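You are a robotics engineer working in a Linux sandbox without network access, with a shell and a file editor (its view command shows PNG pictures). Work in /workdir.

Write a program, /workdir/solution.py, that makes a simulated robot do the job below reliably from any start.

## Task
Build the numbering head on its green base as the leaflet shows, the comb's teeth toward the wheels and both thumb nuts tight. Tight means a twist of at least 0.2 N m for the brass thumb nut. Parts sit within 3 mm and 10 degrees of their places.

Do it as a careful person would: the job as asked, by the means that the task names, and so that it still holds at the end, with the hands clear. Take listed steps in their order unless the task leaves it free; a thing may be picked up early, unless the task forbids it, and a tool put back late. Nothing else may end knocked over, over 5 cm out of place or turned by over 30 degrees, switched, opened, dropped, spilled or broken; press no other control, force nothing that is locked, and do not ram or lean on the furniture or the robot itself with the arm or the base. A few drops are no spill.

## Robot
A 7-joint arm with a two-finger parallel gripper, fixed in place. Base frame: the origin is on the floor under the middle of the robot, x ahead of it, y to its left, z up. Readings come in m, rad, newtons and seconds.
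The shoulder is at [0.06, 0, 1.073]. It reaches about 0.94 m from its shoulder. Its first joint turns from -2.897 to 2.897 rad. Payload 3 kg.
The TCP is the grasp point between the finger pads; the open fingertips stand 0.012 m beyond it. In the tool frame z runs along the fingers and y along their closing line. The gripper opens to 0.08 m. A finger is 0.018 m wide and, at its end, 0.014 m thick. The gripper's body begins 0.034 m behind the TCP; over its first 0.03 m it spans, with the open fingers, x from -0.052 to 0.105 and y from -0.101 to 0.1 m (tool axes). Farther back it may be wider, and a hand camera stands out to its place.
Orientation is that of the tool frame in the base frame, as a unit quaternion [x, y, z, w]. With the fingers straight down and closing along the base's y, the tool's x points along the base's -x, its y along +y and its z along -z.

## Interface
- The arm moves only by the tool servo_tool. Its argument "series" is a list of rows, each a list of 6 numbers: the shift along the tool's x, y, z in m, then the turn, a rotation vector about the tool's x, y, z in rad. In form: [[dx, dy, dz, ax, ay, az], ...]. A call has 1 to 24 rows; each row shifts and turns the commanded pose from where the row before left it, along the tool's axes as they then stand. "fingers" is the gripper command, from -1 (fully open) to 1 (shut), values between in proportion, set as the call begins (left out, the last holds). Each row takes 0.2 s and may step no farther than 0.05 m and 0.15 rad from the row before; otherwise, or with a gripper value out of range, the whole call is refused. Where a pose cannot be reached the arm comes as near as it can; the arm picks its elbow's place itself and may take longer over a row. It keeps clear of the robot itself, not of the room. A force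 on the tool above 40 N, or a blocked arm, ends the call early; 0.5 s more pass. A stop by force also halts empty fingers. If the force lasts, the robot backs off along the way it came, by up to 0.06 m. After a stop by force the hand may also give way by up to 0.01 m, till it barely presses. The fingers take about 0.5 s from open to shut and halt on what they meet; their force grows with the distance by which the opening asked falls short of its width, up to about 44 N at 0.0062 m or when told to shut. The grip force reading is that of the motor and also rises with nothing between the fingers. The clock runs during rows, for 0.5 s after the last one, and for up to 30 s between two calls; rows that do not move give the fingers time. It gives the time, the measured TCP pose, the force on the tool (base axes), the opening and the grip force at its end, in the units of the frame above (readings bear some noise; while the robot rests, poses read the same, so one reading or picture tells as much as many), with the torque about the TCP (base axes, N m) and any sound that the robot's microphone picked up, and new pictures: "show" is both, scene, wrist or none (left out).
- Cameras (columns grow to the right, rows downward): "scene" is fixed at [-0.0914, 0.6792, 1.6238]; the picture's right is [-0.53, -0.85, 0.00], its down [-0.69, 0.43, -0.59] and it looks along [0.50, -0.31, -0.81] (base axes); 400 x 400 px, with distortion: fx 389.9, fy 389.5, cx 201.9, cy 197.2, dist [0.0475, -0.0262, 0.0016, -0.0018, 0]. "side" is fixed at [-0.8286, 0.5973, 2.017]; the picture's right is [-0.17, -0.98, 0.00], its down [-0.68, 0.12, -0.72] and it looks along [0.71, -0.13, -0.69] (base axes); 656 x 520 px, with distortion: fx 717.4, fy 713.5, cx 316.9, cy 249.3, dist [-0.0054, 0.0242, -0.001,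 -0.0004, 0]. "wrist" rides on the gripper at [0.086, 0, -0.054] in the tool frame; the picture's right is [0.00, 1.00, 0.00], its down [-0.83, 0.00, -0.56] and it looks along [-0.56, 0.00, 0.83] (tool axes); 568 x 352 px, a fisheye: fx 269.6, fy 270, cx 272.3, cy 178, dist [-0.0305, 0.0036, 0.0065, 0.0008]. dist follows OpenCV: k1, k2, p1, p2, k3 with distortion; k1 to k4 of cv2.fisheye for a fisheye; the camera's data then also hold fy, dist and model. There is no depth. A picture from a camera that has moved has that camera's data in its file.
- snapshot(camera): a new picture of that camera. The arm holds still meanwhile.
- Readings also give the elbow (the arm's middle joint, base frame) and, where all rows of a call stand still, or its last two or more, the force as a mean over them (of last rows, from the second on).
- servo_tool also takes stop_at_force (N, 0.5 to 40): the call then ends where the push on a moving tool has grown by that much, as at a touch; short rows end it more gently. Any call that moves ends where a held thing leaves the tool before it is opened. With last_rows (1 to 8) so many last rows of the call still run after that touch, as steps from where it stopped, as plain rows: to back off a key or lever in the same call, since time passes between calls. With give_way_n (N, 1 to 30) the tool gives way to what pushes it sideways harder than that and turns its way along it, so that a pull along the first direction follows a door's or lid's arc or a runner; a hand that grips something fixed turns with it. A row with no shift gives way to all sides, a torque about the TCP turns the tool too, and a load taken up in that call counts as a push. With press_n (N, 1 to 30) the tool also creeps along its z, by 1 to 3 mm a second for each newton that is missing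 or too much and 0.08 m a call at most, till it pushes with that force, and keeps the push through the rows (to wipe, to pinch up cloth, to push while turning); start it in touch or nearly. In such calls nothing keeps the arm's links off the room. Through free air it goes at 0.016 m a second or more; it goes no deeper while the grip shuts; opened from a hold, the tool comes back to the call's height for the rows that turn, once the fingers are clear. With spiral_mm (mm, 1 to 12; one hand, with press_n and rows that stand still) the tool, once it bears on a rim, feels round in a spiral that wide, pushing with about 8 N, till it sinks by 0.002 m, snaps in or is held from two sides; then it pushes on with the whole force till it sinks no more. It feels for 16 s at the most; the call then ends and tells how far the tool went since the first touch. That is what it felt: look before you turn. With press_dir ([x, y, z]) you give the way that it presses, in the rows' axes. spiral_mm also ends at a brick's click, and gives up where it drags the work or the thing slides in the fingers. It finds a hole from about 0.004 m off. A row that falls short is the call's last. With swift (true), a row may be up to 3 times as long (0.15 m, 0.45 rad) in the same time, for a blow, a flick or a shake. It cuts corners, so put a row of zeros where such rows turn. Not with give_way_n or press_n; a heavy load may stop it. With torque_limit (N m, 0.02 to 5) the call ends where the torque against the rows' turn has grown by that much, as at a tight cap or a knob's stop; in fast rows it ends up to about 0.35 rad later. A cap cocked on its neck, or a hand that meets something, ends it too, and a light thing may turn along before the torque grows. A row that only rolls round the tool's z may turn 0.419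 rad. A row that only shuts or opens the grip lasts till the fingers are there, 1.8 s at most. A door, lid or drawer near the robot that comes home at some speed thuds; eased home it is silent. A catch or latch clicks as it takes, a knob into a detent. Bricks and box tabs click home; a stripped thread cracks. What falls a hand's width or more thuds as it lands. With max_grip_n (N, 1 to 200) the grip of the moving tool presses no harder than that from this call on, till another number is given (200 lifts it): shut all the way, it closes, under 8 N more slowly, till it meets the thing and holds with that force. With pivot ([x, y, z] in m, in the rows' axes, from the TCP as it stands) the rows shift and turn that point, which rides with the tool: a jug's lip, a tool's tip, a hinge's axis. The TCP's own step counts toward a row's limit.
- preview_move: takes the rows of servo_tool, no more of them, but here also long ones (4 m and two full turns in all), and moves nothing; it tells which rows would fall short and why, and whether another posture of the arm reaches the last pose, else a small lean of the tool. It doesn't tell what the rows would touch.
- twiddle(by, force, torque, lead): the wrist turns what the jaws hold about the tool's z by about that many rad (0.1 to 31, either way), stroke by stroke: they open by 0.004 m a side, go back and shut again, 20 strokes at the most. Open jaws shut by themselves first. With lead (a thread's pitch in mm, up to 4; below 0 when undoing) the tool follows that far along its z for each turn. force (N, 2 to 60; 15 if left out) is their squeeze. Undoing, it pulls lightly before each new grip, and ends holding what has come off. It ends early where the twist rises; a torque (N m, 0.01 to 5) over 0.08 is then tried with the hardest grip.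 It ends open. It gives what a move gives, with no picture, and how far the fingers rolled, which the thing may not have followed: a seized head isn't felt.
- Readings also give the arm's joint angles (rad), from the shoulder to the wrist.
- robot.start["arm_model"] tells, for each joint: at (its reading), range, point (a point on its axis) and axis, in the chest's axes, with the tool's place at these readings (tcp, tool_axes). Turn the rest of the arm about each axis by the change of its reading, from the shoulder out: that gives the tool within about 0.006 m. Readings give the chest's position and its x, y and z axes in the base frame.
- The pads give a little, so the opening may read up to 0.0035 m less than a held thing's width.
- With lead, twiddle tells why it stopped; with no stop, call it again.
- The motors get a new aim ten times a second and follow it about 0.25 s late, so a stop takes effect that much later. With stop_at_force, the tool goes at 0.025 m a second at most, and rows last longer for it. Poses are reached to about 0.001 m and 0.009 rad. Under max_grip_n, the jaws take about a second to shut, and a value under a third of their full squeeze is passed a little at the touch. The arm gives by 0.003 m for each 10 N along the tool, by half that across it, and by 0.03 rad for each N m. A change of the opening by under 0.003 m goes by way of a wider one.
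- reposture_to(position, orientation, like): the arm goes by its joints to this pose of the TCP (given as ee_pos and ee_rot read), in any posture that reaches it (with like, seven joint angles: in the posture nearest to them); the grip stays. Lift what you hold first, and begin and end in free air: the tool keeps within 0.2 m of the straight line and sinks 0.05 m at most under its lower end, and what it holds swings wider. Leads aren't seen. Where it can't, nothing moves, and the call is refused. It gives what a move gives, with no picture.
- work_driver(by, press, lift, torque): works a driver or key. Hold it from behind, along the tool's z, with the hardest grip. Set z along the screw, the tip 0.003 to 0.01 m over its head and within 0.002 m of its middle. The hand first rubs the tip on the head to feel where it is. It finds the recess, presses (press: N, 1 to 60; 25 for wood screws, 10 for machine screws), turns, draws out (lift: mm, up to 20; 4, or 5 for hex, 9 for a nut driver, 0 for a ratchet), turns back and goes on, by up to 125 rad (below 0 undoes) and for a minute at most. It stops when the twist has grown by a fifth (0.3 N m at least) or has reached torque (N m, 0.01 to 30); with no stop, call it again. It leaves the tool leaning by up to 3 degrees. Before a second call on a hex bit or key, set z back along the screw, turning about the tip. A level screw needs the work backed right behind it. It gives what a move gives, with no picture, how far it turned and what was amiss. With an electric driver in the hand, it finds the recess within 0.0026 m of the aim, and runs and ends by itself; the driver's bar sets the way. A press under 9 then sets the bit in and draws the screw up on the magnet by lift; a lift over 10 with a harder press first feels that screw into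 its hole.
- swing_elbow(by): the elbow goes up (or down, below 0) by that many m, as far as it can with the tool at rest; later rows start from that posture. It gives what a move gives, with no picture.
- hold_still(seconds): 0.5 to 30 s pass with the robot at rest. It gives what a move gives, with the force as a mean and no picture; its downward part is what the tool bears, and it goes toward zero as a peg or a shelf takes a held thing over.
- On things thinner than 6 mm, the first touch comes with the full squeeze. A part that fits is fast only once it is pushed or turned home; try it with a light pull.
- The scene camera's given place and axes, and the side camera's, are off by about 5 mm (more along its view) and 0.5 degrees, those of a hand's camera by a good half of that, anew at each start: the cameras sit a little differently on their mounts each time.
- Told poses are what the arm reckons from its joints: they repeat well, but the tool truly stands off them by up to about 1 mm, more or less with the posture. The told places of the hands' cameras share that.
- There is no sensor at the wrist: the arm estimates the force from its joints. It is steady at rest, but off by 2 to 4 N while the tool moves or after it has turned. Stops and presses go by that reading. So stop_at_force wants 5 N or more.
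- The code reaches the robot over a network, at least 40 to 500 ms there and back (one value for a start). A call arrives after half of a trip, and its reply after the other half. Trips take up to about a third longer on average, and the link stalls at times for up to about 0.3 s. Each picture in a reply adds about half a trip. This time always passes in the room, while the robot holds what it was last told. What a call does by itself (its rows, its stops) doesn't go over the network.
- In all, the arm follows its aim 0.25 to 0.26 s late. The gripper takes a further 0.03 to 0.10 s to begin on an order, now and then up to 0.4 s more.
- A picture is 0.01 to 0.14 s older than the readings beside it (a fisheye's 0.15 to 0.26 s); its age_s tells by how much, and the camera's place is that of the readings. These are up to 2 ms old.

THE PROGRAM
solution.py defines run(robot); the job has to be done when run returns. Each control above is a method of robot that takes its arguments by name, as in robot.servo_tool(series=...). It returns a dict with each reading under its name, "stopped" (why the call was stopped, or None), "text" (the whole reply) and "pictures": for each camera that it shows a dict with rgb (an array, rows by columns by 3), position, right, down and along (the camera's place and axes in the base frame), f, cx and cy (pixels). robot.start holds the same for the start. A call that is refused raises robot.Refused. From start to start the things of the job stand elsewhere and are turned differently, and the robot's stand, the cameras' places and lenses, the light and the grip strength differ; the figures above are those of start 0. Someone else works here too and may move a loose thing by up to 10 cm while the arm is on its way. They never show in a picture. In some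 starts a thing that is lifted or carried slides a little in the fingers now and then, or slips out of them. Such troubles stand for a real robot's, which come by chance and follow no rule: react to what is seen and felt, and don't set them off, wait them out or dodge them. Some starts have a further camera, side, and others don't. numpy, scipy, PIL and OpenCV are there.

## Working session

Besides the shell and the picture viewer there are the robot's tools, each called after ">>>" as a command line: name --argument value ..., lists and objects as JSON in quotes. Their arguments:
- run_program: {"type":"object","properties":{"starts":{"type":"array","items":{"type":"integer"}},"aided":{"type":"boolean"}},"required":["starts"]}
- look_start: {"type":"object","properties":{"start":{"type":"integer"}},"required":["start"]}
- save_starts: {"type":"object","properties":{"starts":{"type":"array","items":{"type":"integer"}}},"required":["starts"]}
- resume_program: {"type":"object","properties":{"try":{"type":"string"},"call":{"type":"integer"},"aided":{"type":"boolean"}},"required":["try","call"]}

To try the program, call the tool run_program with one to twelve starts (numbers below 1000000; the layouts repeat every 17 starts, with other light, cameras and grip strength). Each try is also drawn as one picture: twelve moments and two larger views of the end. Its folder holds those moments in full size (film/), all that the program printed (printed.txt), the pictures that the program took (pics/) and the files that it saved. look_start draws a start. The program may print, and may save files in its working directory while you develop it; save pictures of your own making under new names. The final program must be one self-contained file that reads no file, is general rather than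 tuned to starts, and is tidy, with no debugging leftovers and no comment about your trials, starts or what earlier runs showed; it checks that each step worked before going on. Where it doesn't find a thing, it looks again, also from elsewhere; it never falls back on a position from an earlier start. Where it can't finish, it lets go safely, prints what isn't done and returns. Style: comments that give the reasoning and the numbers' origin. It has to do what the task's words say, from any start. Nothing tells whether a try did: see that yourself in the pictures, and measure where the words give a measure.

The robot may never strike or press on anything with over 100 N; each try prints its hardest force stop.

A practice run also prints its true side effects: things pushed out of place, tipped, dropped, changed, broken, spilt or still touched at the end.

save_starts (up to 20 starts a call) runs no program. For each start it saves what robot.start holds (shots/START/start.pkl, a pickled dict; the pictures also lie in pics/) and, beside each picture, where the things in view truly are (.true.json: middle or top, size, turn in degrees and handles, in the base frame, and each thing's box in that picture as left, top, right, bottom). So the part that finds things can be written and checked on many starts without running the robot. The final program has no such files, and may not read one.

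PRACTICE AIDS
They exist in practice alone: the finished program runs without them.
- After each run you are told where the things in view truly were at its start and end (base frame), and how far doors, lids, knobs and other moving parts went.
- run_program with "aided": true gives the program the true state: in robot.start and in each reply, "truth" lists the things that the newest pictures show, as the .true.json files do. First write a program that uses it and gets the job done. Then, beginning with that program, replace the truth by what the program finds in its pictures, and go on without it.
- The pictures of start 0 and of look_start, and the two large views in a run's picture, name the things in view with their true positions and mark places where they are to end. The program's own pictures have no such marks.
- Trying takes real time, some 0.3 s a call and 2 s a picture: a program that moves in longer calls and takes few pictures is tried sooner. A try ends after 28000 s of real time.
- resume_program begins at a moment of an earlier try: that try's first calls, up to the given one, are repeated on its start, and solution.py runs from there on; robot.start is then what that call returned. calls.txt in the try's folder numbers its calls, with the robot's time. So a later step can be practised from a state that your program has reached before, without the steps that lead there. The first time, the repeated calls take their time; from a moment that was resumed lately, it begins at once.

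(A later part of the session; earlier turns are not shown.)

```bash
cd /workdir; cat src/p8_eyes.py; cat dev/rec.py dev/resume.py dev/t9.py lab.py build.py d7.py
```

```text
def locate_base(robot, arm):
    """Finds the base, and gives its rough frame and the hand's picture of it."""
    views = [View(picture) for name, picture in robot.start["pictures"].items() if name != "wrist"]
    start = bearing(arm.pose.p - arm.shoulder)
    for attempt in range(6):
        # The fixed cameras give the way to it; a bench's usual height will do to aim the hand's camera.
        score, base = base_match(views, at_height(arm.shoulder, 0.77), 0.95)
        if attempt and score < 0.05:
            base = Frame(at_height(arm.shoulder, 0.77) + 0.55 * heading(start + 0.7 * (attempt // 2) * (-1) ** attempt))
        R = tool_axes(bearing(base.p - arm.shoulder), 0.3)
        arm.go(*arm.between(arm.aim, arm.aimed_at(base.p, 0.48, R)), still=2)
        views.append(arm.look())
        score, base = base_match(views[-1:], base.p, 0.4)
        LOG('base', score, base.p)  #DEV
        if score > 0.05:
            return base, views[-1]
        views.insert(0, View(robot.snapshot(camera="scene")["pictures"]["scene"]))
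    raise Trouble("the green base is nowhere to be seen")


def facing_outward(arm, base):
    """The yaw across the base's row of posts that points away from the robot."""
    across = base.R[:, 1]
    return bearing(across * np.sign(across @ (base.p - arm.shoulder)))


def calibrate(arm, views, base):
    """Fits the base's place and the camera's mount together, from pictures with the hand turned differently."""
    def seen_as(x, i):
        return (views[i].tool.moved(x[12 + 3 * i:15 + 3 * i]) @ arm.mount.nudged(x[6:12])).inverse() @ base.nudged(x)

    # Spreads of the base's pose, of the mount's, and of the arm's own error at each picture.
    sigma = [0.01, 0.01, 0.005, 0, 0, 0.05] + [4 * MM] * 3 + [0.007] * 3 + [ARM_ERROR] * 3 * len(views)
    x = solve(BASE, views, seen_as, sigma, (18, 10, 5, 4, 3, 2, 1.5, 1.5))
    arm.mount = arm.mount.nudged(x[6:12])
    for i, view in enumerate(views):
        view.eye = view.tool.moved(x[12 + 3 * i:15 + 3 * i]) @ arm.mount
    return base.nudged(x)


def tray_tops(views, base):
    """Points on top of the wooden trays, which are 12 mm high and the only warm-coloured things over 70 cm2."""
    grid = top_grid(base.raised(12 * MM - BASE_HEIGHT), 0.55, 0.4, 6 * MM)
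    warm, count = 0, 0
    for view in views:
        rgb, seen = view.colours(grid)
        red, yellow, _ = tint(rgb)
        warm, count = warm + seen * (red + yellow > 0.3), count + seen
    blobs = cv2.findContours(np.uint8(warm > 0.7 * count), cv2.RETR_EXTERNAL, cv2.CHAIN_APPROX_SIMPLE)[0]
    wood = np.zeros(grid.shape[:2], np.uint8)
    cv2.drawContours(wood, [cv2.convexHull(blob) for blob in blobs if cv2.contourArea(blob) > 200], -1, 1, cv2.FILLED)
    return grid[wood > 0]


def find_parts(kind, views, bench):
    """The parts of a kind that wait on the table, from the surest on."""
    found = []
    for guess in outline_matches(kind, views, bench.base.raised(kind.rests - BASE_HEIGHT), 0.55, 0.4, 14):
        score, frame = best_fit(kind, views, [guess], 2 * MM, MM, reaches=(3, 2, 1.5))
        on_base = (abs(bench.base.into(frame.p)[:2]) < (0.075, 0.05)).all()
        if score > 0.28 and not on_base and has_colour(kind, views, frame):
            found.append((score, Part(kind, teeth_side(views, frame)[0] if kind is COMB else frame, views)))
    LOG('  found', kind.name, np.array(sorted(-s for s, _ in found)))  #DEV
    return [part for _, part in sorted(found, key=first, reverse=True)]


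def follow_base(views, bench, others):
    """Corrects the base's place, and tells whether it was seen. It stands loose, and the arm errs by its posture."""
    shape, known, hiding = BASE, bench.base, bench.built
    for i, part in enumerate(bench.built):
        if part.kind is PLATE:
            shape, known, hiding = PLATE.shape, part.frame, bench.built[i + 1:]
    views = [view.behind(hiding + others) for view in views]
    score, frame = fit(shape, views, known, [2 * MM, 2 * MM, ARM_ERROR, 0, 0, 0.02], (4, 3, 2, 1.5))
    if score < 0.6:
        far = fit(shape, views, known, [6 * MM, 6 * MM, ARM_ERROR, 0, 0, 0.06], (12, 8, 4, 3, 2, 1.5))
        score, frame = far if far[0] > score + 0.05 else (score, frame)
    LOG('  base sup %.2f' % score, known.into(frame.p) * 1e3, '%.1f' % np.degrees(rotvec(known.R.T @ frame.R)[2]))  #DEV
    if score > 0.4:
        bench.move_base(frame @ known.inverse() @ bench.base)
    return score > 0.4


def fit_in_hand(kind, held, view):
    """Where a part is in the fingers: they centre it, but it may have slid or turned between the pads."""
    def placed(x, start):
        return Frame(x[:3], turn([x[3], x[4], 0])) @ start.spun(x[5])

    def tried(start):
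        eye = view.eye.inverse() @ view.tool
        x = solve(kind.shape, [view], lambda x, i: eye @ placed(x, start), sigma, (8, 4, 3, 2, 1.5, 1.5))
        return support(kind.shape, [view], [view.tool @ placed(x, start)]), placed(x, start)

    sigma = [2 * MM, 0.5 * MM, 2 * MM, 0.005, 0.04, 0.1 if kind is RATCHET else 0.01 * bool(kind.repeats)]
    best = tried(held)
    if best[0] < 0.4:
        slides = itertools.product((0, -5 * MM, 5 * MM), (0, 5 * MM), (0, -0.15, 0.15, -0.35, 0.35))
        best = max([tried(placed([x, 0, z, 0, pitch, 0], held)) for x, z, pitch in slides], key=first)
    return best


import pickle as _pickle, time as _time
np.set_printoptions(linewidth=200, suppress=True, precision=2)
QUICK = False
class _Rec:
    def __init__(s, robot):
        s._r = robot; s.start = robot.start; s.Refused = robot.Refused; s.log = [('start', {}, robot.start)]; s.notes=[]
        s.truth = robot.start.get('truth')
        s.known = []; s.tcp = np.zeros(3); s.base = None; s.watch()
    def watch(s):
        for t in s.truth or []:
            c = np.array(t['centre'])
            if np.linalg.norm(c - s.tcp) < 0.045 or (s.base is not None and flat_distance(c, s.base) < 0.05 and t['tilt'] < 5): continue
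            if not any(k['name'] == t['name'] and np.linalg.norm(c - k['centre']) < 0.003 for k in s.known):
                s.known.append(t)
                if len(s.log) > 18: LOG('   NEW', t['name'], c * 1e3, 'yaw', t['yaw'], 'tilt', t['tilt'], 'call', len(s.log) - 1)
    def __getattr__(s, name):
        f = getattr(s._r, name)
        def call(**k):
            r = f(**k); s.log.append((name, k, r))
            if r.get('truth'): s.truth = r['truth']
            if 'ee_pos' in r: s.tcp = np.array(r['ee_pos'])
            if name == 'snapshot': s.watch()
            if r.get('sound'): LOG('   sound', r['sound'], 'call', len(s.log)-1)
            return r
        return call
def NOTE(*a): REC.notes.append((len(REC.log)-1,)+tuple((x.p,x.R) if isinstance(x,Frame) else x for x in a))
def LOG(*a):
    with open('dev.txt','a') as f: print(*a,file=f)
_KN={'ratchet':RATCHET,'steel':STEEL,'letter':BRASS,'sleeve':SLEEVE,'comb':COMB,'plate':PLATE,'nut':NUT}
def ERR(kind,frame):
    T=[t for t in REC.truth or [] if any(n in t['name'] and k is kind for n,k in _KN.items())]
    if not T: return ''
    c=frame.out([0.006*(kind is COMB),0,-kind.height/2]); t=min(T,key=lambda t:np.linalg.norm(c-t['centre']))
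    return 'err %s tilt %s'%(((c-t['centre'])*1e3).round(1),t['tilt'])+(' dyaw %.0f'%np.degrees(wrap(bearing(frame.R[:,0])-np.radians(t['yaw']))) if kind.flat_sides else '')
def STOCK(bench): LOG('stock',[(p.kind.name[-5:],*(p.middle*1e3).round().astype(int).tolist()) for p in bench.loose])
def NUTYAW():
    T=[t for t in REC.truth or [] if 'nut' in t['name'] and flat_distance(t['centre'],REC.tcp)<0.02]
    return [(t['centre'][2],t['yaw']) for t in T]
def SAVE(job):
    REC.base=job.bench.base.p
    F=lambda f:(f.p,f.R); b=job.bench
    REC.notes.append((len(REC.log)-1,'state',dict(mount=F(job.arm.mount),base=F(b.base),fixed=b.fixed,first=[(p.kind.name,F(p.frame)) for p in job.first_parts],steps=len(job.steps),loose=[(p.kind.name,F(p.frame)) for p in b.loose])))
_run = run
def run(robot):
    global REC
    REC = _Rec(robot)
    try: _run(REC)
    except (Exception, SystemExit) as e:
        import traceback; LOG(traceback.format_exc()); print('CRASH', repr(e))
    finally:
        LOG('END t',[r['t'] for _,_,r in REC.log if 't' in r][-1],'cpu %.0f'%_time.process_time())
        _pickle.dump((REC.log, REC.notes), open('log.pkl', 'wb'))


def restore(robot, run, call):
    """A Job as it stood at the start of the step that holds this call of an earlier try."""
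    log, notes = _pickle.load(open(f'/workdir/runs/{run}/log.pkl', 'rb'))
    s = [n for n in notes if n[1] == 'state' and n[0] <= call][-1][2]
    live, robot.start = robot.start, log[0][2]
    job = Job(robot)
    robot.log[0] = log[0]
    arm = job.arm
    arm.mount = Frame(*s['mount'])
    arm.take_over(live if 'ee_pos' in live else [r for _, _, r in log[:call + 1] if 'ee_pos' in r][-1])
    b = job.bench = Bench.__new__(Bench)
    b.arm, b.base, b.fixed, b.failed = arm, Frame(*s['base']), s['fixed'], []
    b.table, b.tips = b.base.p[2] - BASE_HEIGHT, b.base.p[2] + POST_TIP
    kinds = {k.name: k for k, _ in STEPS}
    idx = [i for i, c in enumerate(log) if c[0] == 'snapshot'][1:4]
    job.first_views = [View(log[i][2]['pictures']['wrist']).ride(Frame(log[i-1][2]['ee_pos'], Rotation.from_quat(log[i-1][2]['ee_rot']).as_matrix()), arm.mount, 0.08) for i in idx]
    b.loose = [Part(kinds[n], Frame(*f), job.first_views) for n, f in s['loose']]
    job.first_parts = [Part(kinds[n], Frame(*f)) for n, f in s['first']]
    job.overviews = 1
    job.steps = STEPS[16 - s['steps']:]
    b.built = [Part(k, b.base @ p) for k, p in STEPS[:16 - s['steps']]]
    return job


# Test of the recovery: a short job in which the fingers let each part go once, somewhere on its way.
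_travel, _install = Job.travel, Job.install
def _inj_travel(self, goal, opening=0.08):
    arm, b = self.arm, self.bench
    if self.load and getattr(self, 'slips', 0) and flat_distance(goal.p, self.goal.p) < 0.06:
        self.slips -= 1; kind = self.load.kind
        path = [arm.aim] + b.path(arm.aim, goal, self.boxes(opening), True)
        s = np.r_[0, np.cumsum([np.linalg.norm(p.p - q.p) + 1e-6 for p, q in zip(path, path[1:])])]
        at = self.rng.uniform(0.1, 0.95) * s[-1]; k = np.searchsorted(s, at); w = (at - s[k - 1]) / (s[k] - s[k - 1])
        here = Frame(path[k - 1].p * (1 - w) + path[k].p * w, path[k].R if k > 1 else path[0].R)
        arm.go(*path[1:k], here)
        if kind.tall:
            arm.go(Frame(here.p + 0.005 * UP, turn(0.2 * heading(self.rng.uniform(0, 7))) @ here.R))
        LOG('INJECT at', b.base.into(arm.pose.out(self.load.middle)) * 1e3, 'bottom %.0f' % ((self.load_bottom(arm.pose) - b.table) * 1e3), 'share %.2f' % (at / s[-1]))
        arm.go(arm.aim, *path[k:k + 3], fingers=fingers_for(kind.width + 8 * MM))
        arm.grip(0)
        self.check_load()
    _travel(self, goal, opening)
def _inj_install(self, kind):
    self.slips = 1
    if not hasattr(self, 'rng'): self.rng = np.random.default_rng(int(self.bench.base.p[0] * 1e6))
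    _install(self, kind)
Job.travel, Job.install = _inj_travel, _inj_install
_study = Job.study_table
def _short_study(self):
    _study(self)
    self.steps = [STEPS[i] for i in (0, 1, 2, 11, 12, 13, 14)]
    self.spare = list(self.bench.loose)
Job.study_table = _short_study
def _recover(self, kind, _r=Job.recover):
    steps = self.steps
    left = sum(p.kind is kind for p in self.first_parts) - sum(p.kind is kind for p in self.bench.built)
    self.steps = [steps[0]] * left
    try: return _r(self, kind)
    finally: self.steps = steps
Job.recover = _recover
"""Offline helpers: load the source pieces and recorded tries."""
import pickle,glob,json,sys,time
for f in sorted(glob.glob('/workdir/src/p*.py')): exec(compile(open(f).read(),f,'exec'))
def load(run):
    return pickle.load(open(f'/workdir/runs/{run}/log.pkl','rb'))
def pose_of(r): return Frame(r['ee_pos'],Rotation.from_quat(r['ee_rot']).as_matrix())
def view_at(log,i,mount=None):
    j=i
    while 'ee_pos' not in log[j][2]: j-=1
    v=View(log[i][2]['pictures']['wrist'])
    if mount is None: mount=pose_of(log[0][2]).inverse()@View(log[0][2]['pictures']['wrist']).eye
    v.mount=mount; v.opening=log[j][2]['opening']; v.ride(pose_of(log[j][2]),mount,v.opening)
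    return v
def sheet(ims,name='a',cols=2):
    ims=[np.ascontiguousarray(np.clip(i,0,255).astype(np.uint8)) for i in ims]
    while len(ims)%cols: ims.append(ims[0]*0)
    cv2.imwrite(f'/workdir/view/{name}.png',np.vstack([np.hstack(ims[k:k+cols]) for k in range(0,len(ims),cols)])[...,::-1])
def label(im,t):
    im=np.ascontiguousarray(np.clip(im,0,255).astype(np.uint8)); cv2.putText(im,str(t),(5,18),0,0.55,(255,255,0),1); return im
R9=[f'009_start{s}' for s in (1,2,3,6,7,8,11,12,15,19,25,27)]

def overlay(view,shape,frame,zoom=4,half=None,text=''):
    pts,px,n=draw(shape,view,view.eye.inverse()@frame)
    c=px.mean(0) if len(px) else view.centre
    half=half or 50
    M=np.float32([[zoom,0,(half-c[0])*zoom],[0,zoom,(half-c[1])*zoom]])
    im=cv2.warpAffine(view.rgb,M,(int(2*half*zoom),)*2,flags=cv2.INTER_CUBIC)
    im=label(255*(np.clip(im,0,255)/255)**0.75,text)
    for p in px: cv2.circle(im,tuple(np.round((p*zoom+M[:,2])*8).astype(int).tolist()),8,(0,255,0),-1,cv2.LINE_AA,3)
    return im
np.set_printoptions(linewidth=200,suppress=True,precision=2)
LOG=NOTE=STOCK=SAVE=NUTYAW=lambda *a:None
ERR=lambda *a:''
def calls(log,a,b,B=None):
    for i in range(a,min(b,len(log))):
        n,k,r=log[i]
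        if 'ee_pos' not in r: print(i,n); continue
        p=np.array(r['ee_pos']); p=B.into(p) if B else p
        print(i,n[:5],len(k.get('series',[])),{x:(round(y,2) if isinstance(y,float) else y) for x,y in k.items() if x!='series'},'t',r['t'],(p*1e3).round(1),'F',r['wrist_force'],'T',r['torque'],'op',r['opening'],(r['stopped'] or '')[:38],r.get('sound') or '')
def state(notes,call=10**9):
    s=[n for n in notes if n[1]=='state' and n[0]<=call][-1][2]
    return Frame(*s['base']),Frame(*s['mount']),s
class Rb: pass
def job_at(run,call):
    log,notes=load(run); B,M,s=state(notes,call)
    rb=Rb(); rb.start=log[0][2]; job=Job(rb); arm=job.arm; arm.mount=M
    arm.take_over([r for _,_,r in log[:call+1] if 'ee_pos' in r][-1])
    b=job.bench=Bench.__new__(Bench); b.__dict__.update({k:v for k,v in s.items() if k in('fixed',)}); b.failed=[]
    b.arm,b.base=arm,B; b.table,b.tips=B.p[2]-BASE_HEIGHT,B.p[2]+POST_TIP
    kinds={k.name:k for k,_ in STEPS}
    job.first_views=job.views=[view_at(log,i,M) for i in [i for i,c in enumerate(log) if c[0]=='snapshot'][1:4]]
    b.loose=[Part(kinds[n],Frame(*f),job.views) for n,f in s['loose']]
    job.steps=STEPS[16-s['steps']:]; b.built=[Part(k,B@p) for k,p in STEPS[:16-s['steps']]]
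    return job,log,notes
"""python3 build.py [dev|quick|final] [extra files]: joins src/p*.py into solution.py."""
import sys,glob
mode=sys.argv[1]
text=''.join(open(f).read() for f in sorted(glob.glob('/workdir/src/p*.py')))
if mode=='final':
    text=''.join(l for l in text.splitlines(True) if '#DEV' not in l)
else:
    text+=''.join(open(f).read() for f in sys.argv[2:])
    rec=open('/workdir/dev/rec.py').read()
    text+=rec.replace('QUICK = False','QUICK = True') if mode=='quick' else rec
compile(text,'solution.py','exec')
open('/workdir/solution.py','w').write(text); print(len(text.splitlines()),'lines')
exec(open('/workdir/lab.py').read())
def desc(job,part,goal,plan):
    b,arm=job.bench,job.arm; pose,op=plan; held=pose.inverse()@part.frame
    c,rel=b.release(part.kind,held,goal)
    y,l=arm.yaw_and_lean(pose); y2,l2=arm.yaw_and_lean(rel)
    drop=((rel@held).p[2]-goal.p[2]) if b.is_on_post(goal) else (rel@held).out(part.kind.body)[:,2].min()-b.table
    around=np.r_[b.obstacles(part),obstacle(part.points,3)]
    return 'yaw %.1f pitch %.2f roll %.2f room %.1f slack %.0f pinch %s | yaw %.1f lean %.2f drop %.0f'%(y,np.arcsin(pose.R[2,0]),pose.R[2,1],min(9,b.room(pose,hand_boxes(op),around)),(op-part.kind.width)*1e3,(held.out([0,0,-part.kind.pinch[0]])[::2]*1e3).round().astype(int),y2,np.linalg.norm(l2),drop*1e3)
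if __name__=='__main__':
  for run in sys.argv[1:] or ['015_start102','017_start118','015_start103','015_start104','015_start106','017_start107','017_start111','017_start115','017_start116','017_start129','010_start15','010_start3']:
    log,notes=load(run); first_call=[n[0] for n in notes if n[1]=='state'][0]
    job,log,notes=job_at(run,first_call); b=job.bench; b.failed=[]; b.note_rests(job.views); job.steps=list(STEPS); b.built=[]
    print(run); T=0
    while job.steps:
        kind=job.steps[0][0]; t0=time.time()
        for part in sorted([p for p in b.loose if p.kind is kind],key=lambda p:flat_distance(p.middle,job.arm.shoulder)):
            plan=b.plan(part,job.goal)
            if plan: break
        dt=time.time()-t0; T+=dt
        d=desc(job,part,job.goal,plan) if plan else 'NONE'
        if len(sys.argv)>1 or not ('pitch 0.00 roll 0.00' in d.replace('-0.00','0.00') and 'slack 20' in d and 'room 0' not in d): print('  ',17-len(job.steps),kind.name[-7:],d,'%.1fs'%dt)
        b.loose.remove(part); b.built.append(Part(kind,job.goal)); job.steps.pop(0)
    print('   T %.1f'%T)
```

```bash
cd /workdir; ls runs/018_start136; for s in 136 142; do echo == $s; grep -v "base sup\|  found\|stock" runs/018_start$s/dev.txt | cut -c1-190 | head -150; done
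```

```text
calls.txt
dev.txt
film
film.png
log.pkl
pics
printed.txt
solution.py
== 136
base 0.19862519204616547 [0.43 0.39 0.77]
calibrated [436.5  394.53 768.82] [ 89.17  -0.53 -58.11] [0.75 0.8  0.79 0.7  0.81 0.82 0.8  0.82 0.81]
leaflet [-0.04 -0.24  0.1 ] [-0.7  -0.51  0.5 ]
STEP 10 black ratchet call 18
 hover black ratchet sup 0.58 [0.11 0.71 0.57] err [-0.   0.1 -0.4] tilt 0
 pick black ratchet yaw -0.62 pitch 0.00 roll 0.00 spare 331 open 0.05 pinch [-0.  0.  6.] call 20
INJECT at [-35.27  26.05 104.36] bottom 132 share 0.81
TROUBLE black ratchet it slipped out of the fingers call 26 None
   NEW black ratchet [447. 354. 770.] yaw -45.0 tilt 19 call 29
 seat sup 0.15 [-0.14 -0.08 -0.62] True err [-10.6  40.3   0.2] tilt 19 t 59.7
 seat sup 0.15 [-0.05 -0.17  2.56] True err [-10.5  40.2   3.4] tilt 19 t 59.7
 seat sup 0.14 [-0.13 -0.23 -1.09] True err [-10.6  40.1  -0.3] tilt 19 t 62.8
 seat sup 0.15 [ 0.1  -0.01  3.31] True err [-10.4  40.3   4.1] tilt 19 t 62.8
 seat sup 0.13 [ 0.06 -0.04 -0.17] True err [-10.3  40.4   0.7] tilt 19 t 66.5
 seat sup 0.17 [-0.31 -0.28 67.72] False err [-10.7  40.1  68.5] tilt 19 t 66.5
  spots [0.74 0.16 0.1  0.1  0.09 0.07]
  inspect black ratchet [-36.  20.  -3.] sup 0.47 True tilt 19 err [-0.8  0.1 -0.2] tilt 19 call 45
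 hover black ratchet sup 0.52 [0.12 0.74 0.57] err [-0.  -0.2 -0.5] tilt 0
 pick black ratchet yaw -0.91 pitch 0.00 roll 0.00 spare 296 open 0.05 pinch [-0.  0.  6.] call 48
 hand sup 0.61 [ 0.14  0.07 -0.58] [-0.04  0.33  0.19] err [-0.6 -0.3 -0.3] tilt 1 op 0.03
 thread True depth 36.3 drop 48 F [-1.0, 0.7, 2.0] yaw -0.18
 seat sup 0.49 [-0.26 -0.05  0.36] True err [-0.9 -0.4 -0.8] tilt 0 t 119.2
STEP 11 steel wheel call 58
 hover steel wheel sup 0.76 [-0.37  0.36  0.07] err [-0.5 -0.2 -0.5] tilt 0
 pick steel wheel yaw -0.13 pitch 0.00 roll 0.00 spare 296 open 0.058 pinch [0. 0. 6.] call 60
INJECT at [ 15.12   8.58 105.65] bottom 132 share 0.91
TROUBLE steel wheel it slipped out of the fingers call 66 None
   NEW steel number wheel [408. 391. 773.] yaw 48.0 tilt 161 call 69
 seat sup 0.14 [0.04 0.01 0.11] False err [28.3  3.5  3.9] tilt 161 t 138.9
 seat sup 0.16 [-0.02 -0.01  8.9 ] False err [28.2  3.4 12.7] tilt 161 t 138.9
 seat sup 0.11 [-0.05  0.04  0.02] False err [28.8  3.6  3.8] tilt 161 t 141.8
 seat sup 0.14 [ 0.07  0.03 66.43] True err [28.9  3.6 70.3] tilt 161 t 141.8
 seat sup 0.13 [-0.01  0.09  0.33] False err [28.7  3.9  4.1] tilt 161 t 145.4
 seat sup 0.15 [ 0.16  0.   47.61] True err [28.9  3.8 51.4] tilt 161 t 145.4
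  spots [0.56 0.07 0.06 0.06]
  inspect steel wheel [20. 28.  9.] sup 0.77 True tilt 19 err [-0.8  0.5 -0.5] tilt 161 call 85
 hover steel wheel sup 0.75 [ 0.4   0.08 -0.09] err [ 0.2 -0.7 -0.6] tilt 0
 pick steel wheel yaw -0.28 pitch 0.00 roll 0.00 spare 292 open 0.058 pinch [0. 0. 6.] call 87
 hand sup 0.79 [-0.66  0.19  0.13] [ 0.03 -0.41  0.  ] err [-0.8  1.1 -0.5] tilt 1 op 0.0372
 thread True depth 35.9 drop 44 F [0.7, 4.7, 0.0] yaw -0.28
   NEW steel number wheel [398. 389. 771.] yaw 46.0 tilt 170 call 97
 seat sup 0.70 [-0.43 -0.09  0.03] True err [-0.1  0.4 -1.2] tilt 0 t 195.6
STEP 12 black ratchet call 97
 hover black ratchet sup 0.54 [-0.13  0.65  0.5 ] err [-0.1  0.8 -0.6] tilt 0
 pick black ratchet yaw -0.64 pitch 0.00 roll 0.00 spare 277 open 0.0504 pinch [0. 0. 6.] call 99
INJECT at [-72.3   28.9  101.55] bottom 129 share 0.65
TROUBLE black ratchet it slipped out of the fingers call 105 None
   NEW black ratchet [467. 323. 766.] yaw -10.0 tilt 0 call 108
 seat sup 0.10 [ 0.   -0.02  0.01] False err [-0.4  0.3 10.8] tilt 0 t 213.2
 seat sup 0.14 [-0.18 -0.07 50.07] True err [-0.6  0.3 60.9] tilt 0 t 213.2
 seat sup 0.09 [0.03 0.07 0.32] False err [-0.6  0.5 11.1] tilt 0 t 216.3
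 seat sup 0.18 [0.05 0.02 6.26] False err [-0.6  0.4 17.1] tilt 0 t 216.3
 seat sup 0.10 [ 0.   -0.    0.04] False err [-0.4  0.7 10.9] tilt 0 t 219.9
 seat sup 0.16 [-0.02  0.06 48.43] False err [-0.4  0.8 59.2] tilt 0 t 219.9
  spots [0.67 0.23 0.2  0.2  0.17 0.14]
  inspect black ratchet [-72.  28.  -3.] sup 0.52 True tilt 2 err [-0.4 -0.3 -0.8] tilt 0 call 124
 hover black ratchet sup 0.42 [-0.25  1.93  0.28] err [-0.7  1.7 -0.5] tilt 0
 pick black ratchet yaw 0.21 pitch -0.54 roll -0.02 spare 302 open 0.0496 pinch [ 7.49 -0.02 11.14] call 126
   short stopped in row 6: the force on the tool passed its limit at 40 N (the readings are from after the stop); the commanded pose is now the measured one [-0.65 -0.01 -0.43  1.78  0.18 -0
 hand sup 0.52 [-2.82 -0.03  3.86] [-0.19  9.91 -0.25] err [-0.   3.8 -3.2] tilt 3 op 0.0256
 hand sup 0.57 [-0.05 -0.1   0.01] [0.83 0.26 0.99] err [-1.2  4.7 -2.2] tilt 8 op 0.0256
   short stopped in row 4: the force on the tool changed by as much as was asked; the commanded pose now lies on the row's line, as far along as the tool got [-12.68  -0.7  -15.81  -2.55  -1
 thread False depth 3.8 drop 48 F [-1.9, 0.8, 1.8] yaw 0.21
 hand sup 0.54 [ 0.07 -0.03 -0.04] [-0.17 -0.02 -0.2 ] err [-0.8  4.2 -2.2] tilt 8 op 0.0256
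   short stopped in row 4: the force on the tool changed by as much as was asked; the commanded pose now lies on the row's line, as far along as the tool got [-13.11   0.36 -15.55   0.04   0
 thread False depth 3.7 drop 48 F [-1.4, -0.8, 0.5] yaw 0.21
 hand sup 0.55 [ 0.   -0.03 -0.02] [-0.26  0.01 -0.3 ] err [-1.3  4.9 -1.6] tilt 9 op 0.0256
   short stopped in row 4: the force on the tool changed by as much as was asked; the commanded pose now lies on the row's line, as far along as the tool got [-13.66  -0.56 -15.23  -0.84   2
 thread False depth 3.6 drop 48 F [-2.2, -1.7, 1.5] yaw 0.20
 hand sup 0.55 [ 0.01 -0.07 -0.02] [ 0.04 -0.03  0.06] err [-1.4  4.6 -1.6] tilt 8 op 0.0256
 thread True depth 23.7 drop 48 F [0.2, 6.1, 1.2] yaw 0.20
 seat sup 0.61 [0.13 0.03 0.67] True err [-0.9  0.8 -0.5] tilt 0 t 293.6
STEP 13 sleeve call 153
 hover sleeve sup 0.74 [0.06 0.3  0.31] err [-0.6  0.5  0.1] tilt 0
 pick sleeve yaw -0.85 pitch 0.00 roll 0.00 spare 334 open 0.0396 pinch [0. 0. 4.] call 155
INJECT at [-29.88  19.67 140.2 ] bottom 134 share 0.90
TROUBLE sleeve it slipped out of the fingers call 162 None
   NEW black ratchet [444. 352. 770.] yaw -44.0 tilt 16 call 165
   NEW brass sleeve [403. 252. 749.] yaw 100.0 tilt 90 call 165
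 seat sup 0.10 [0.14 0.06 0.82] False err [ 63.9 112.2  55.6] tilt 90 t 313.4
 seat sup 0.10 [-0.06 -0.08  2.65] False err [ 63.7 112.   57.5] tilt 90 t 313.4
 seat sup 0.10 [0.04 0.03 0.2 ] False err [ 63.9 112.3  55. ] tilt 90 t 316.3
 seat sup 0.10 [0.04 0.03 0.2 ] False err [ 63.9 112.3  55. ] tilt 90 t 316.3
 seat sup 0.15 [-0.04  0.09  0.42] False err [ 64.1 112.2  55.2] tilt 90 t 319.6
 seat sup 0.15 [-0.04  0.09  0.42] False err [ 64.1 112.2  55.2] tilt 90 t 319.6
  spots [0.31 0.26 0.22 0.22 0.18 0.14]
  inspect sleeve [-80. 124. -21.] sup 0.70 True tilt 90 err [ 0.1 -0.3  0.6] tilt 90 call 181
 hover sleeve sup 0.75 [-0.26  0.23 -0.16] err [-0.2 -0.1  0.4] tilt 90
 pick sleeve yaw -1.27 pitch -0.52 roll -0.00 spare 413 open 0.04 pinch [ 4.12 -0.    6.75] call 184
 hand sup 0.89 [ 0.08  0.15 -0.01] [-0.04  1.84 -0.  ] err [-0.2  0.9 -0.6] tilt 180 op 0.0184
   short stopped in row 6: the force on the tool changed by as much as was asked; the commanded pose now lies on the row's line, as far along as the tool got [ 61.01   0.04 -37.55  -0.06   4
 thread False depth 12.4 drop 0 F [-0.7, 0.8, -0.7] yaw -2.03
  spiral depth 82.0 None [0.5, 0.0, 8.0] 384.7
   NEW brass sleeve [468. 364. 805.] yaw 83.0 tilt 180 call 196
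 seat sup 0.74 [ 0.74 -0.59  0.17] True err [-0.3  0.1 -1. ] tilt 180 t 389.7
STEP 14 comb call 196
 hover comb sup 0.75 [-0.34 -0.54  0.28] err [-1.  -0.8 -0.5] tilt 0 dyaw 0
  teeth margin 0.44
 pick comb yaw 1.33 pitch 0.52 roll 0.00 spare 5 open 0.0404 pinch [-4.5  -0.   11.79] call 199
INJECT at [ 134.66 -106.78   63.96] bottom 57 share 0.52
TROUBLE comb it slipped out of the fingers call 206 None
   NEW blue pawl comb [453. 602. 750.] yaw -75.0 tilt 90 call 210
  spots [0.67 0.3  0.09 0.07 0.06 0.06]
  inspect comb [ 136. -156.  -21.] sup 0.38 True tilt 90 err [-1.9  4.1  0.9] tilt 90 dyaw 0 call 220
TROUBLE comb no grip on it is within reach and clear of other things call 220 None
TROUBLE comb no grip on it is within reach and clear of other things call 222 None
TROUBLE comb no grip on it is within reach and clear of other things call 224 None
TROUBLE comb no grip on it is within reach and clear of other things call 226 None
TROUBLE comb no grip on it is within reach and clear of other things call 228 None
TROUBLE comb no grip on it is within reach and clear of other things call 230 None
TROUBLE comb no grip on it is within reach and clear of other things call 232 None
END t 473.2 cpu 51
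== 142
base 0.19781745970249176 [0.43 0.46 0.77]
calibrated [437.25 465.51 769.75] [ 85.52   0.82 -56.35] [0.72 0.75 0.75 0.67 0.72 0.81 0.79 0.78 0.79]
leaflet [ 0.08 -0.26  0.1 ] [-0.62 -0.61  0.5 ]
STEP 10 black ratchet call 18
 hover black ratchet sup 0.49 [0.43 0.78 0.69] err [0.7 0.2 0.4] tilt 0
 pick black ratchet yaw -1.02 pitch 0.00 roll 0.00 spare 261 open 0.05 pinch [-0. -0.  6.] call 20
INJECT at [-140.02   71.6    52.8 ] bottom 81 share 0.22
TROUBLE black ratchet it slipped out of the fingers call 26 None
   NEW black ratchet [485. 315. 754.] yaw -24.0 tilt 0 call 30
  spots [0.73 0.13 0.13 0.09 0.08 0.07]
  inspect black ratchet [-144.   72.  -21.] sup 0.53 True tilt 2 err [-0.3  0.2  1.2] tilt 0 call 40
 hover black ratchet sup 0.53 [-0.18 -0.41 -0.03] err [-0.4 -0.2  1.2] tilt 0
 pick black ratchet yaw -0.03 pitch 0.00 roll -0.04 spare 257 open 0.04 pinch [-0.08 -0.08  9.8 ] call 42
 hand sup 0.68 [-6.5   0.33 -1.13] [ 0.05  1.31 12.79] err [-0.4 -1.9  1.6] tilt 2 op 0.026
 hand sup 0.74 [-0.12 -0.06  0.12] [-0.03  0.55  1.12] err [ 0.4 -1.4  2.1] tilt 2 op 0.026
   short stopped in row 3: the force on the tool changed by as much as was asked; the commanded pose now lies on the row's line, as far along as the tool got [ -0.62  -0.21 -35.54  -1.05  -0
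 thread False depth 2.5 drop 46 F [1.4, 0.1, 0.1] yaw -0.17
 hand sup 0.74 [-0.04  0.03  0.02] [-0.06 -0.03 -0.15] err [-0.5 -1.2  1.8] tilt 2 op 0.026
   short stopped in row 3: the force on the tool changed by as much as was asked; the commanded pose now lies on the row's line, as far along as the tool got [ -1.59  -0.14 -37.68  -2.12  -1
 thread False depth 0.3 drop 46 F [0.1, 0.3, 1.7] yaw -0.17
 hand sup 0.77 [-0.1  -0.07  0.09] [-0.03  0.22  0.49] err [-0.4 -1.   1.6] tilt 1 op 0.026
   short stopped in row 4: the force on the tool changed by as much as was asked; the commanded pose now lies on the row's line, as far along as the tool got [ -0.52  -0.68 -35.45   4.24   3
 thread False depth 2.7 drop 46 F [-0.8, -1.4, 0.9] yaw -0.16
 hand sup 0.76 [ 0.   -0.01 -0.01] [-0.04 -0.09  0.25] err [ 0.1 -1.   1.5] tilt 2 op 0.026
   short stopped in row 3: the force on the tool changed by as much as was asked; the commanded pose now lies on the row's line, as far along as the tool got [ -1.97   0.63 -37.61  -2.29  -6
 thread False depth 0.4 drop 46 F [-0.8, -0.3, 0.8] yaw -0.16
 hand sup 0.77 [ 0.04  0.03 -0.12] [-0.05  0.02 -0.17] err [ 0.1 -1.1  2.3] tilt 1 op 0.0259
 thread True depth 38.8 drop 46 F [1.7, -0.9, -0.8] yaw -0.16
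 seat sup 0.50 [0.03 0.02 0.74] True err [-0.  -0.3  0.5] tilt 0 t 132.0
STEP 11 steel wheel call 74
 hover steel wheel sup 0.81 [0.02 0.36 0.68] err [0.2 0.6 0.6] tilt 0
 pick steel wheel yaw -0.65 pitch 0.00 roll 0.00 spare 149 open 0.058 pinch [-0.  0.  6.] call 76
INJECT at [ 55.38   1.98 106.1 ] bottom 132 share 0.74
TROUBLE steel wheel it slipped out of the fingers call 82 None
   NEW steel number wheel [331. 553. 753.] yaw 72.0 tilt 149 call 85
 seat sup 0.13 [ 0.08 -0.06 -0.06] False err [106.1 -87.3  24.7] tilt 149 t 150.0
 seat sup 0.18 [ 0.17 -0.03  3.13] False err [106.1 -87.3  27.9] tilt 149 t 150.0
 seat sup 0.14 [-0.13  0.03 -0.32] False err [106.1 -87.4  24.4] tilt 149 t 152.9
 seat sup 0.14 [-0.13  0.03 -0.32] False err [106.1 -87.4  24.4] tilt 149 t 152.9
 seat sup 0.19 [-0.05  0.07  0.35] False err [106.2 -87.1  25.1] tilt 149 t 156.2
 seat sup 0.19 [ 0.11 -0.15  2.42] False err [106.3 -87.3  27.2] tilt 149 t 156.2
  spots [0.36 0.18 0.17 0.09 0.08 0.06]
  inspect steel wheel [144.   8. -15.] sup 0.71 False tilt 31 err [0.5 0.1 0.2] tilt 149 call 101
  inspect steel wheel [ 188. -156.   15.] sup 0.28 True tilt 64 err [53.3 85.8 36.8] tilt 0 call 108
  inspect steel wheel [ 140. -188.  -27.] sup 0.43 True tilt 63 err [111.5  67.8  -7.4] tilt 0 call 115
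 hover steel wheel sup 0.79 [0.04 0.63 0.77] err [0.6 0.6 0.7] tilt 0
 pick steel wheel yaw -0.74 pitch 0.00 roll 0.00 spare 113 open 0.058 pinch [-0.  0.  6.] call 117
 hand sup 0.76 [-0.21  0.16  0.12] [ 0.03 -0.36 -0.  ] err [0.7 0.7 0.6] tilt 1 op 0.0372
 thread True depth 38.5 drop 42 F [-0.7, 0.7, -0.9] yaw -0.37
 seat sup 0.66 [ 0.05 -0.22  0.2 ] True err [ 0.3  0.8 -0.1] tilt 0 t 242.8
STEP 12 black ratchet call 127
 hover black ratchet sup 0.44 [1.85 0.63 0.68] err [1.4 0.8 0.3] tilt 0
 pick black ratchet yaw -0.68 pitch 0.00 roll 0.00 spare 247 open 0.0503 pinch [0. 0. 6.] call 129
INJECT at [-197.82   75.26   21.59] bottom 50 share 0.16
TROUBLE black ratchet it slipped out of the fingers call 135 None
   NEW black ratchet [524. 273. 754.] yaw -19.0 tilt 0 call 139
  spots [0.75 0.22 0.09 0.07 0.07 0.07]
  inspect black ratchet [-200.   76.  -15.] sup 0.56 True tilt 1 err [ 0.3 -0.3  1.2] tilt 0 call 149
 hover black ratchet sup 0.57 [-0.03  0.55  0.16] err [0.3 0.3 1.3] tilt 0
 pick black ratchet yaw -2.33 pitch 0.02 roll 0.02 spare 246 open 0.0498 pinch [-0.28  0.04  9.8 ] call 152
   NEW black ratchet [542. 332. 763.] yaw -9.0 tilt 0 call 157
   NEW black ratchet [585. 285. 763.] yaw 4.0 tilt 0 call 157
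 hand sup 0.62 [-0.22  0.12 -0.21] [ 0.01 -0.   -0.88] err [-0.1 -0.3  1.3] tilt 1 op 0.0293
 thread True depth 40.1 drop 32 F [1.3, 1.4, -0.3] yaw -0.33
 seat sup 0.53 [ 0.39 -0.15  0.4 ] True err [0.6 0.8 0.1] tilt 0 t 313.0
STEP 13 sleeve call 162
 hover sleeve sup 0.74 [0.32 0.17 0.62] err [0.8 0.8 0.7] tilt 0
 pick sleeve yaw -0.98 pitch 0.00 roll 0.00 spare 26 open 0.0398 pinch [0. 0. 4.] call 164
INJECT at [ 15.88 -63.64  56.21] bottom 50 share 0.50
TROUBLE sleeve it slipped out of the fingers call 171 None
   NEW brass sleeve [429. 623. 749.] yaw 151.0 tilt 90 call 174
 seat sup 0.14 [-0.07 -0.09 -0.4 ] False err [  38.2 -187.7   55.3] tilt 90 t 330.9
 seat sup 0.14 [-0.07 -0.09 -0.4 ] False err [  38.2 -187.7   55.3] tilt 90 t 330.9
 seat sup 0.09 [ 0.15 -0.02  0.39] False err [  38.8 -187.7   56.1] tilt 90 t 333.8
 seat sup 0.09 [ 0.15 -0.02  0.39] False err [  38.8 -187.7   56.1] tilt 90 t 333.8
 seat sup 0.11 [0.02 0.02 0.01] False err [  38.5 -187.1   55.8] tilt 90 t 337.4
 seat sup 0.11 [0.02 0.02 0.01] False err [  38.5 -187.1   55.8] tilt 90 t 337.4
  spots [0.33 0.31 0.26 0.19 0.15]
  inspect sleeve [244.  16. -27.] sup 0.37 True tilt 90 err [-194.1   13.9    1.9] tilt 90 call 190
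  inspect sleeve [ 116. -104.  -21.] sup 0.70 True tilt 90 err [-0.  -0.1  1.8] tilt 90 call 197
 hover sleeve sup 0.74 [-0.5  -0.26  0.04] err [-0.5 -0.4  1.9] tilt 90
 pick sleeve yaw -0.75 pitch -0.00 roll -0.00 spare 39 open 0.04 pinch [0. 0. 4.] call 200
 hand sup 0.69 [-0.3   0.06  0.37] [ 0.   -0.03  0.  ] err [-0.1 -0.1  1.2] tilt 90 op 0.0182
 set down sleeve tilt 90 low 1.2 pitch 0.01 None
   NEW brass sleeve [357. 326. 749.] yaw 135.0 tilt 90 call 211
  inspect sleeve [-42.62 155.56 -18.77] sup 0.70 True tilt 90 err [ 0.4 -0.2  1.8] tilt 90 call 215
 hover sleeve sup 0.80 [ 0.13  0.29 -0.08] err [0.5 0.1 1.8] tilt 90
 pick sleeve yaw -0.82 pitch 0.52 roll -0.00 spare 208 open 0.04 pinch [-4.14 -0.    6.74] call 218
 hand sup 0.79 [ 0.13  0.17 -0.23] [-0.05 -1.45  0.  ] err [-0.3 -0.6  0.5] tilt 0 op 0.0182
   short stopped in row 18: the force on the tool changed by as much as was asked; the commanded pose now lies on the row's line, as far along as the tool got [-0.65  0.04 -0.81 -2.77 -8.39 
 thread False depth 83.0 drop 0 F [-2.4, -0.9, 0.2] yaw -0.56
  spiral depth 83.4 stopped in row 2: it sank and bears again, or is held from two sides; the commanded pose is now the measured one [-1.0, -0.4, 0.1] 454.1
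 seat sup 0.70 [ 0.48 -0.33  1.1 ] False err [-0.6 -0.   0.9] tilt 0 t 459.2
 seat sup 0.70 [ 0.4  -0.47  1.23] False err [-0.7 -0.2  1. ] tilt 0 t 459.2
 seat sup 0.69 [ 0.6  -0.45  0.67] True err [0.1 0.3 0.4] tilt 0 t 463.8
STEP 14 comb call 232
 hover comb sup 0.75 [ 0.73 -0.16  0.74] err [0.8 0.3 1. ] tilt 0 dyaw -0
  teeth margin 0.41
 pick comb yaw -2.01 pitch 0.00 roll 0.00 spare 28 open 0.0399 pinch [-0.  0.  4.] call 234
INJECT at [ 76.8    0.49 139.71] bottom 133 share 0.91
TROUBLE comb it slipped out of the fingers call 241 None
   NEW blue pawl comb [345. 545. 769.] yaw -52.0 tilt 67 call 244
 seat sup 0.12 [-0.24 -0.22  0.05] False err [ 65.4 -52.6  35.8] tilt 67 dyaw 10 t 483.8
 seat sup 0.19 [ 0.03  0.24 59.46] True err [ 65.1 -52.7  95.2] tilt 67 dyaw 2 t 483.8
 seat sup 0.09 [-0.2   0.22  0.18] False err [ 65.3 -53.5  35.9] tilt 67 dyaw 0 t 488.2
 seat sup 0.12 [ 0.04 -0.07 74.6 ] True err [ 66.  -53.3 110.3] tilt 67 dyaw 7 t 488.2
 seat sup 0.13 [0.07 0.08 0.31] False err [ 66.1 -53.   36.1] tilt 67 dyaw 9 t 491.5
 seat sup 0.19 [ 0.26 -0.2  22.97] True err [ 66.3 -53.3  58.7] tilt 67 dyaw 8 t 491.5
  spots [0.69 0.53 0.2  0.07]
  inspect comb [116.  16. -21.] sup 0.58 True tilt 66 err [-0.   0.4  0.9] tilt 67 dyaw 1 call 260
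 hover comb sup 0.63 [-0.65  0.31  0.01] err [-0.6  0.7  0.9] tilt 67 dyaw 2
  teeth margin 0.29
 pick comb yaw 0.32 pitch 0.63 roll 0.02 spare 86 open 0.04 pinch [0. 0. 4.] call 262
 hand sup 0.77 [1.77 0.12 2.8 ] [0.03 1.65 0.03] err [ 0.9 -0.5  1.5] tilt 2 dyaw 1 op 0.0199
 hand sup 0.77 [-0.38  0.02  0.36] [0.02 0.63 0.01] err [ 0.2 -0.4  1.2] tilt 1 dyaw 1 op 0.0199
 thread True depth 45.9 drop 38 F [-1.0, 0.6, -1.1] yaw 0.61
 seat sup 0.62 [0.32 0.07 0.19] True err [ 0.9 -0.8 -0.1] tilt 0 dyaw 0 t 546.1
STEP 15 top plate call 274
 hover top plate sup 0.77 [-0.51  0.5   0.53] err [-0.1  0.1  0.4] tilt 0 dyaw -0
 pick top plate yaw 0.43 pitch 0.00 roll 0.00 spare 60 open 0.0519 pinch [ 0. -0.  6.] call 276
INJECT at [-84.66 -42.3   91.15] bottom 118 share 0.65
TROUBLE top plate it slipped out of the fingers call 282 None
   NEW red top plate [528. 431. 762.] yaw -63.0 tilt 19 call 285
 seat sup 0.12 [ 0.05 -0.15 -1.15] False err [-91.   34.4  79.6] tilt 19 dyaw -162 t 563.4
 seat sup 0.12 [ 0.05 -0.15 -1.15] False err [-91.   34.4  79.6] tilt 19 dyaw -162 t 563.4
 seat sup 0.12 [-0.03 -0.24 -0.26] False err [-92.4  33.3  80.5] tilt 19 dyaw -163 t 567.5
 seat sup 0.13 [ 0.2   0.28 13.74] False err [-92.1  33.8  94.5] tilt 19 dyaw -161 t 567.5
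 seat sup 0.18 [-0.02 -0.18 -0.69] False err [-91.   34.4  80.1] tilt 19 dyaw -164 t 571.1
 seat sup 0.18 [-0.02 -0.18 -0.69] False err [-91.   34.4  80.1] tilt 19 dyaw -164 t 571.1
  spots [0.24]
  inspect top plate [-96. -40. -15.] sup 0.64 True tilt 19 err [0.6 0.8 0.7] tilt 19 dyaw -180 call 301
 hover top plate sup 0.73 [-0.16 -0.03  0.28] err [0.4 0.8 1. ] tilt 19 dyaw 180
 pick top plate yaw 0.56 pitch -0.45 roll 0.24 spare 106 open 0.0515 pinch [3.41 0.33 7.83] call 303
 hand sup 0.78 [ 0.13  0.18 -0.64] [ 0.05  0.09 -0.25] err [0.  0.1 0.6] tilt 1 dyaw -180 op 0.0321
 thread True depth 12.3 drop 0 F [-1.4, -0.6, 2.7] yaw 0.68
 seat sup 0.72 [0.21 0.32 1.36] True err [0.4 0.  1.1] tilt 0 dyaw -180 t 639.5
STEP 16 thumb nut call 313
   NEW brass thumb nut [374. 324. 747.] yaw 164.0 tilt 0 call 315
 hover thumb nut sup 0.04 [3.03 1.37 0.1 ] err [ 18.3 -83.7   0.1] tilt 0
TROUBLE thumb nut it is no longer where it was call 315 None
  spots [0.9  0.7  0.69 0.54 0.54 0.41]
  inspect thumb nut [-216. -116.  -27.] sup 0.27 True tilt 104 err [302.6  88.3   6.7] tilt 0 call 329
  inspect thumb nut [244.  24. -27.] sup 0.33 True tilt 16 err [-114.5  312.8    3.6] tilt 0 call 336
  inspect thumb nut [-56. 144. -21.] sup 0.74 True tilt 1 err [ 0.4 -0.3  0.7] tilt 0 call 343
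 hover thumb nut sup 0.54 [-0.53 -0.14  0.44] err [-0.1 -0.4  1.1] tilt 0
 pick thumb nut yaw -0.84 pitch 0.01 roll -0.02 spare 324 open 0.0459 pinch [0. 0. 8.] call 346
INJECT at [-46.18  34.92 100.18] bottom 123 share 0.83
TROUBLE thumb nut it slipped out of the fingers call 352 None
   NEW brass thumb nut [445. 407. 771.] yaw -54.0 tilt 0 call 355
 seat sup 0.06 [-0.01 -0.01  3.06] False err [22.3 28.3 84.8] tilt 0 t 733.4
```

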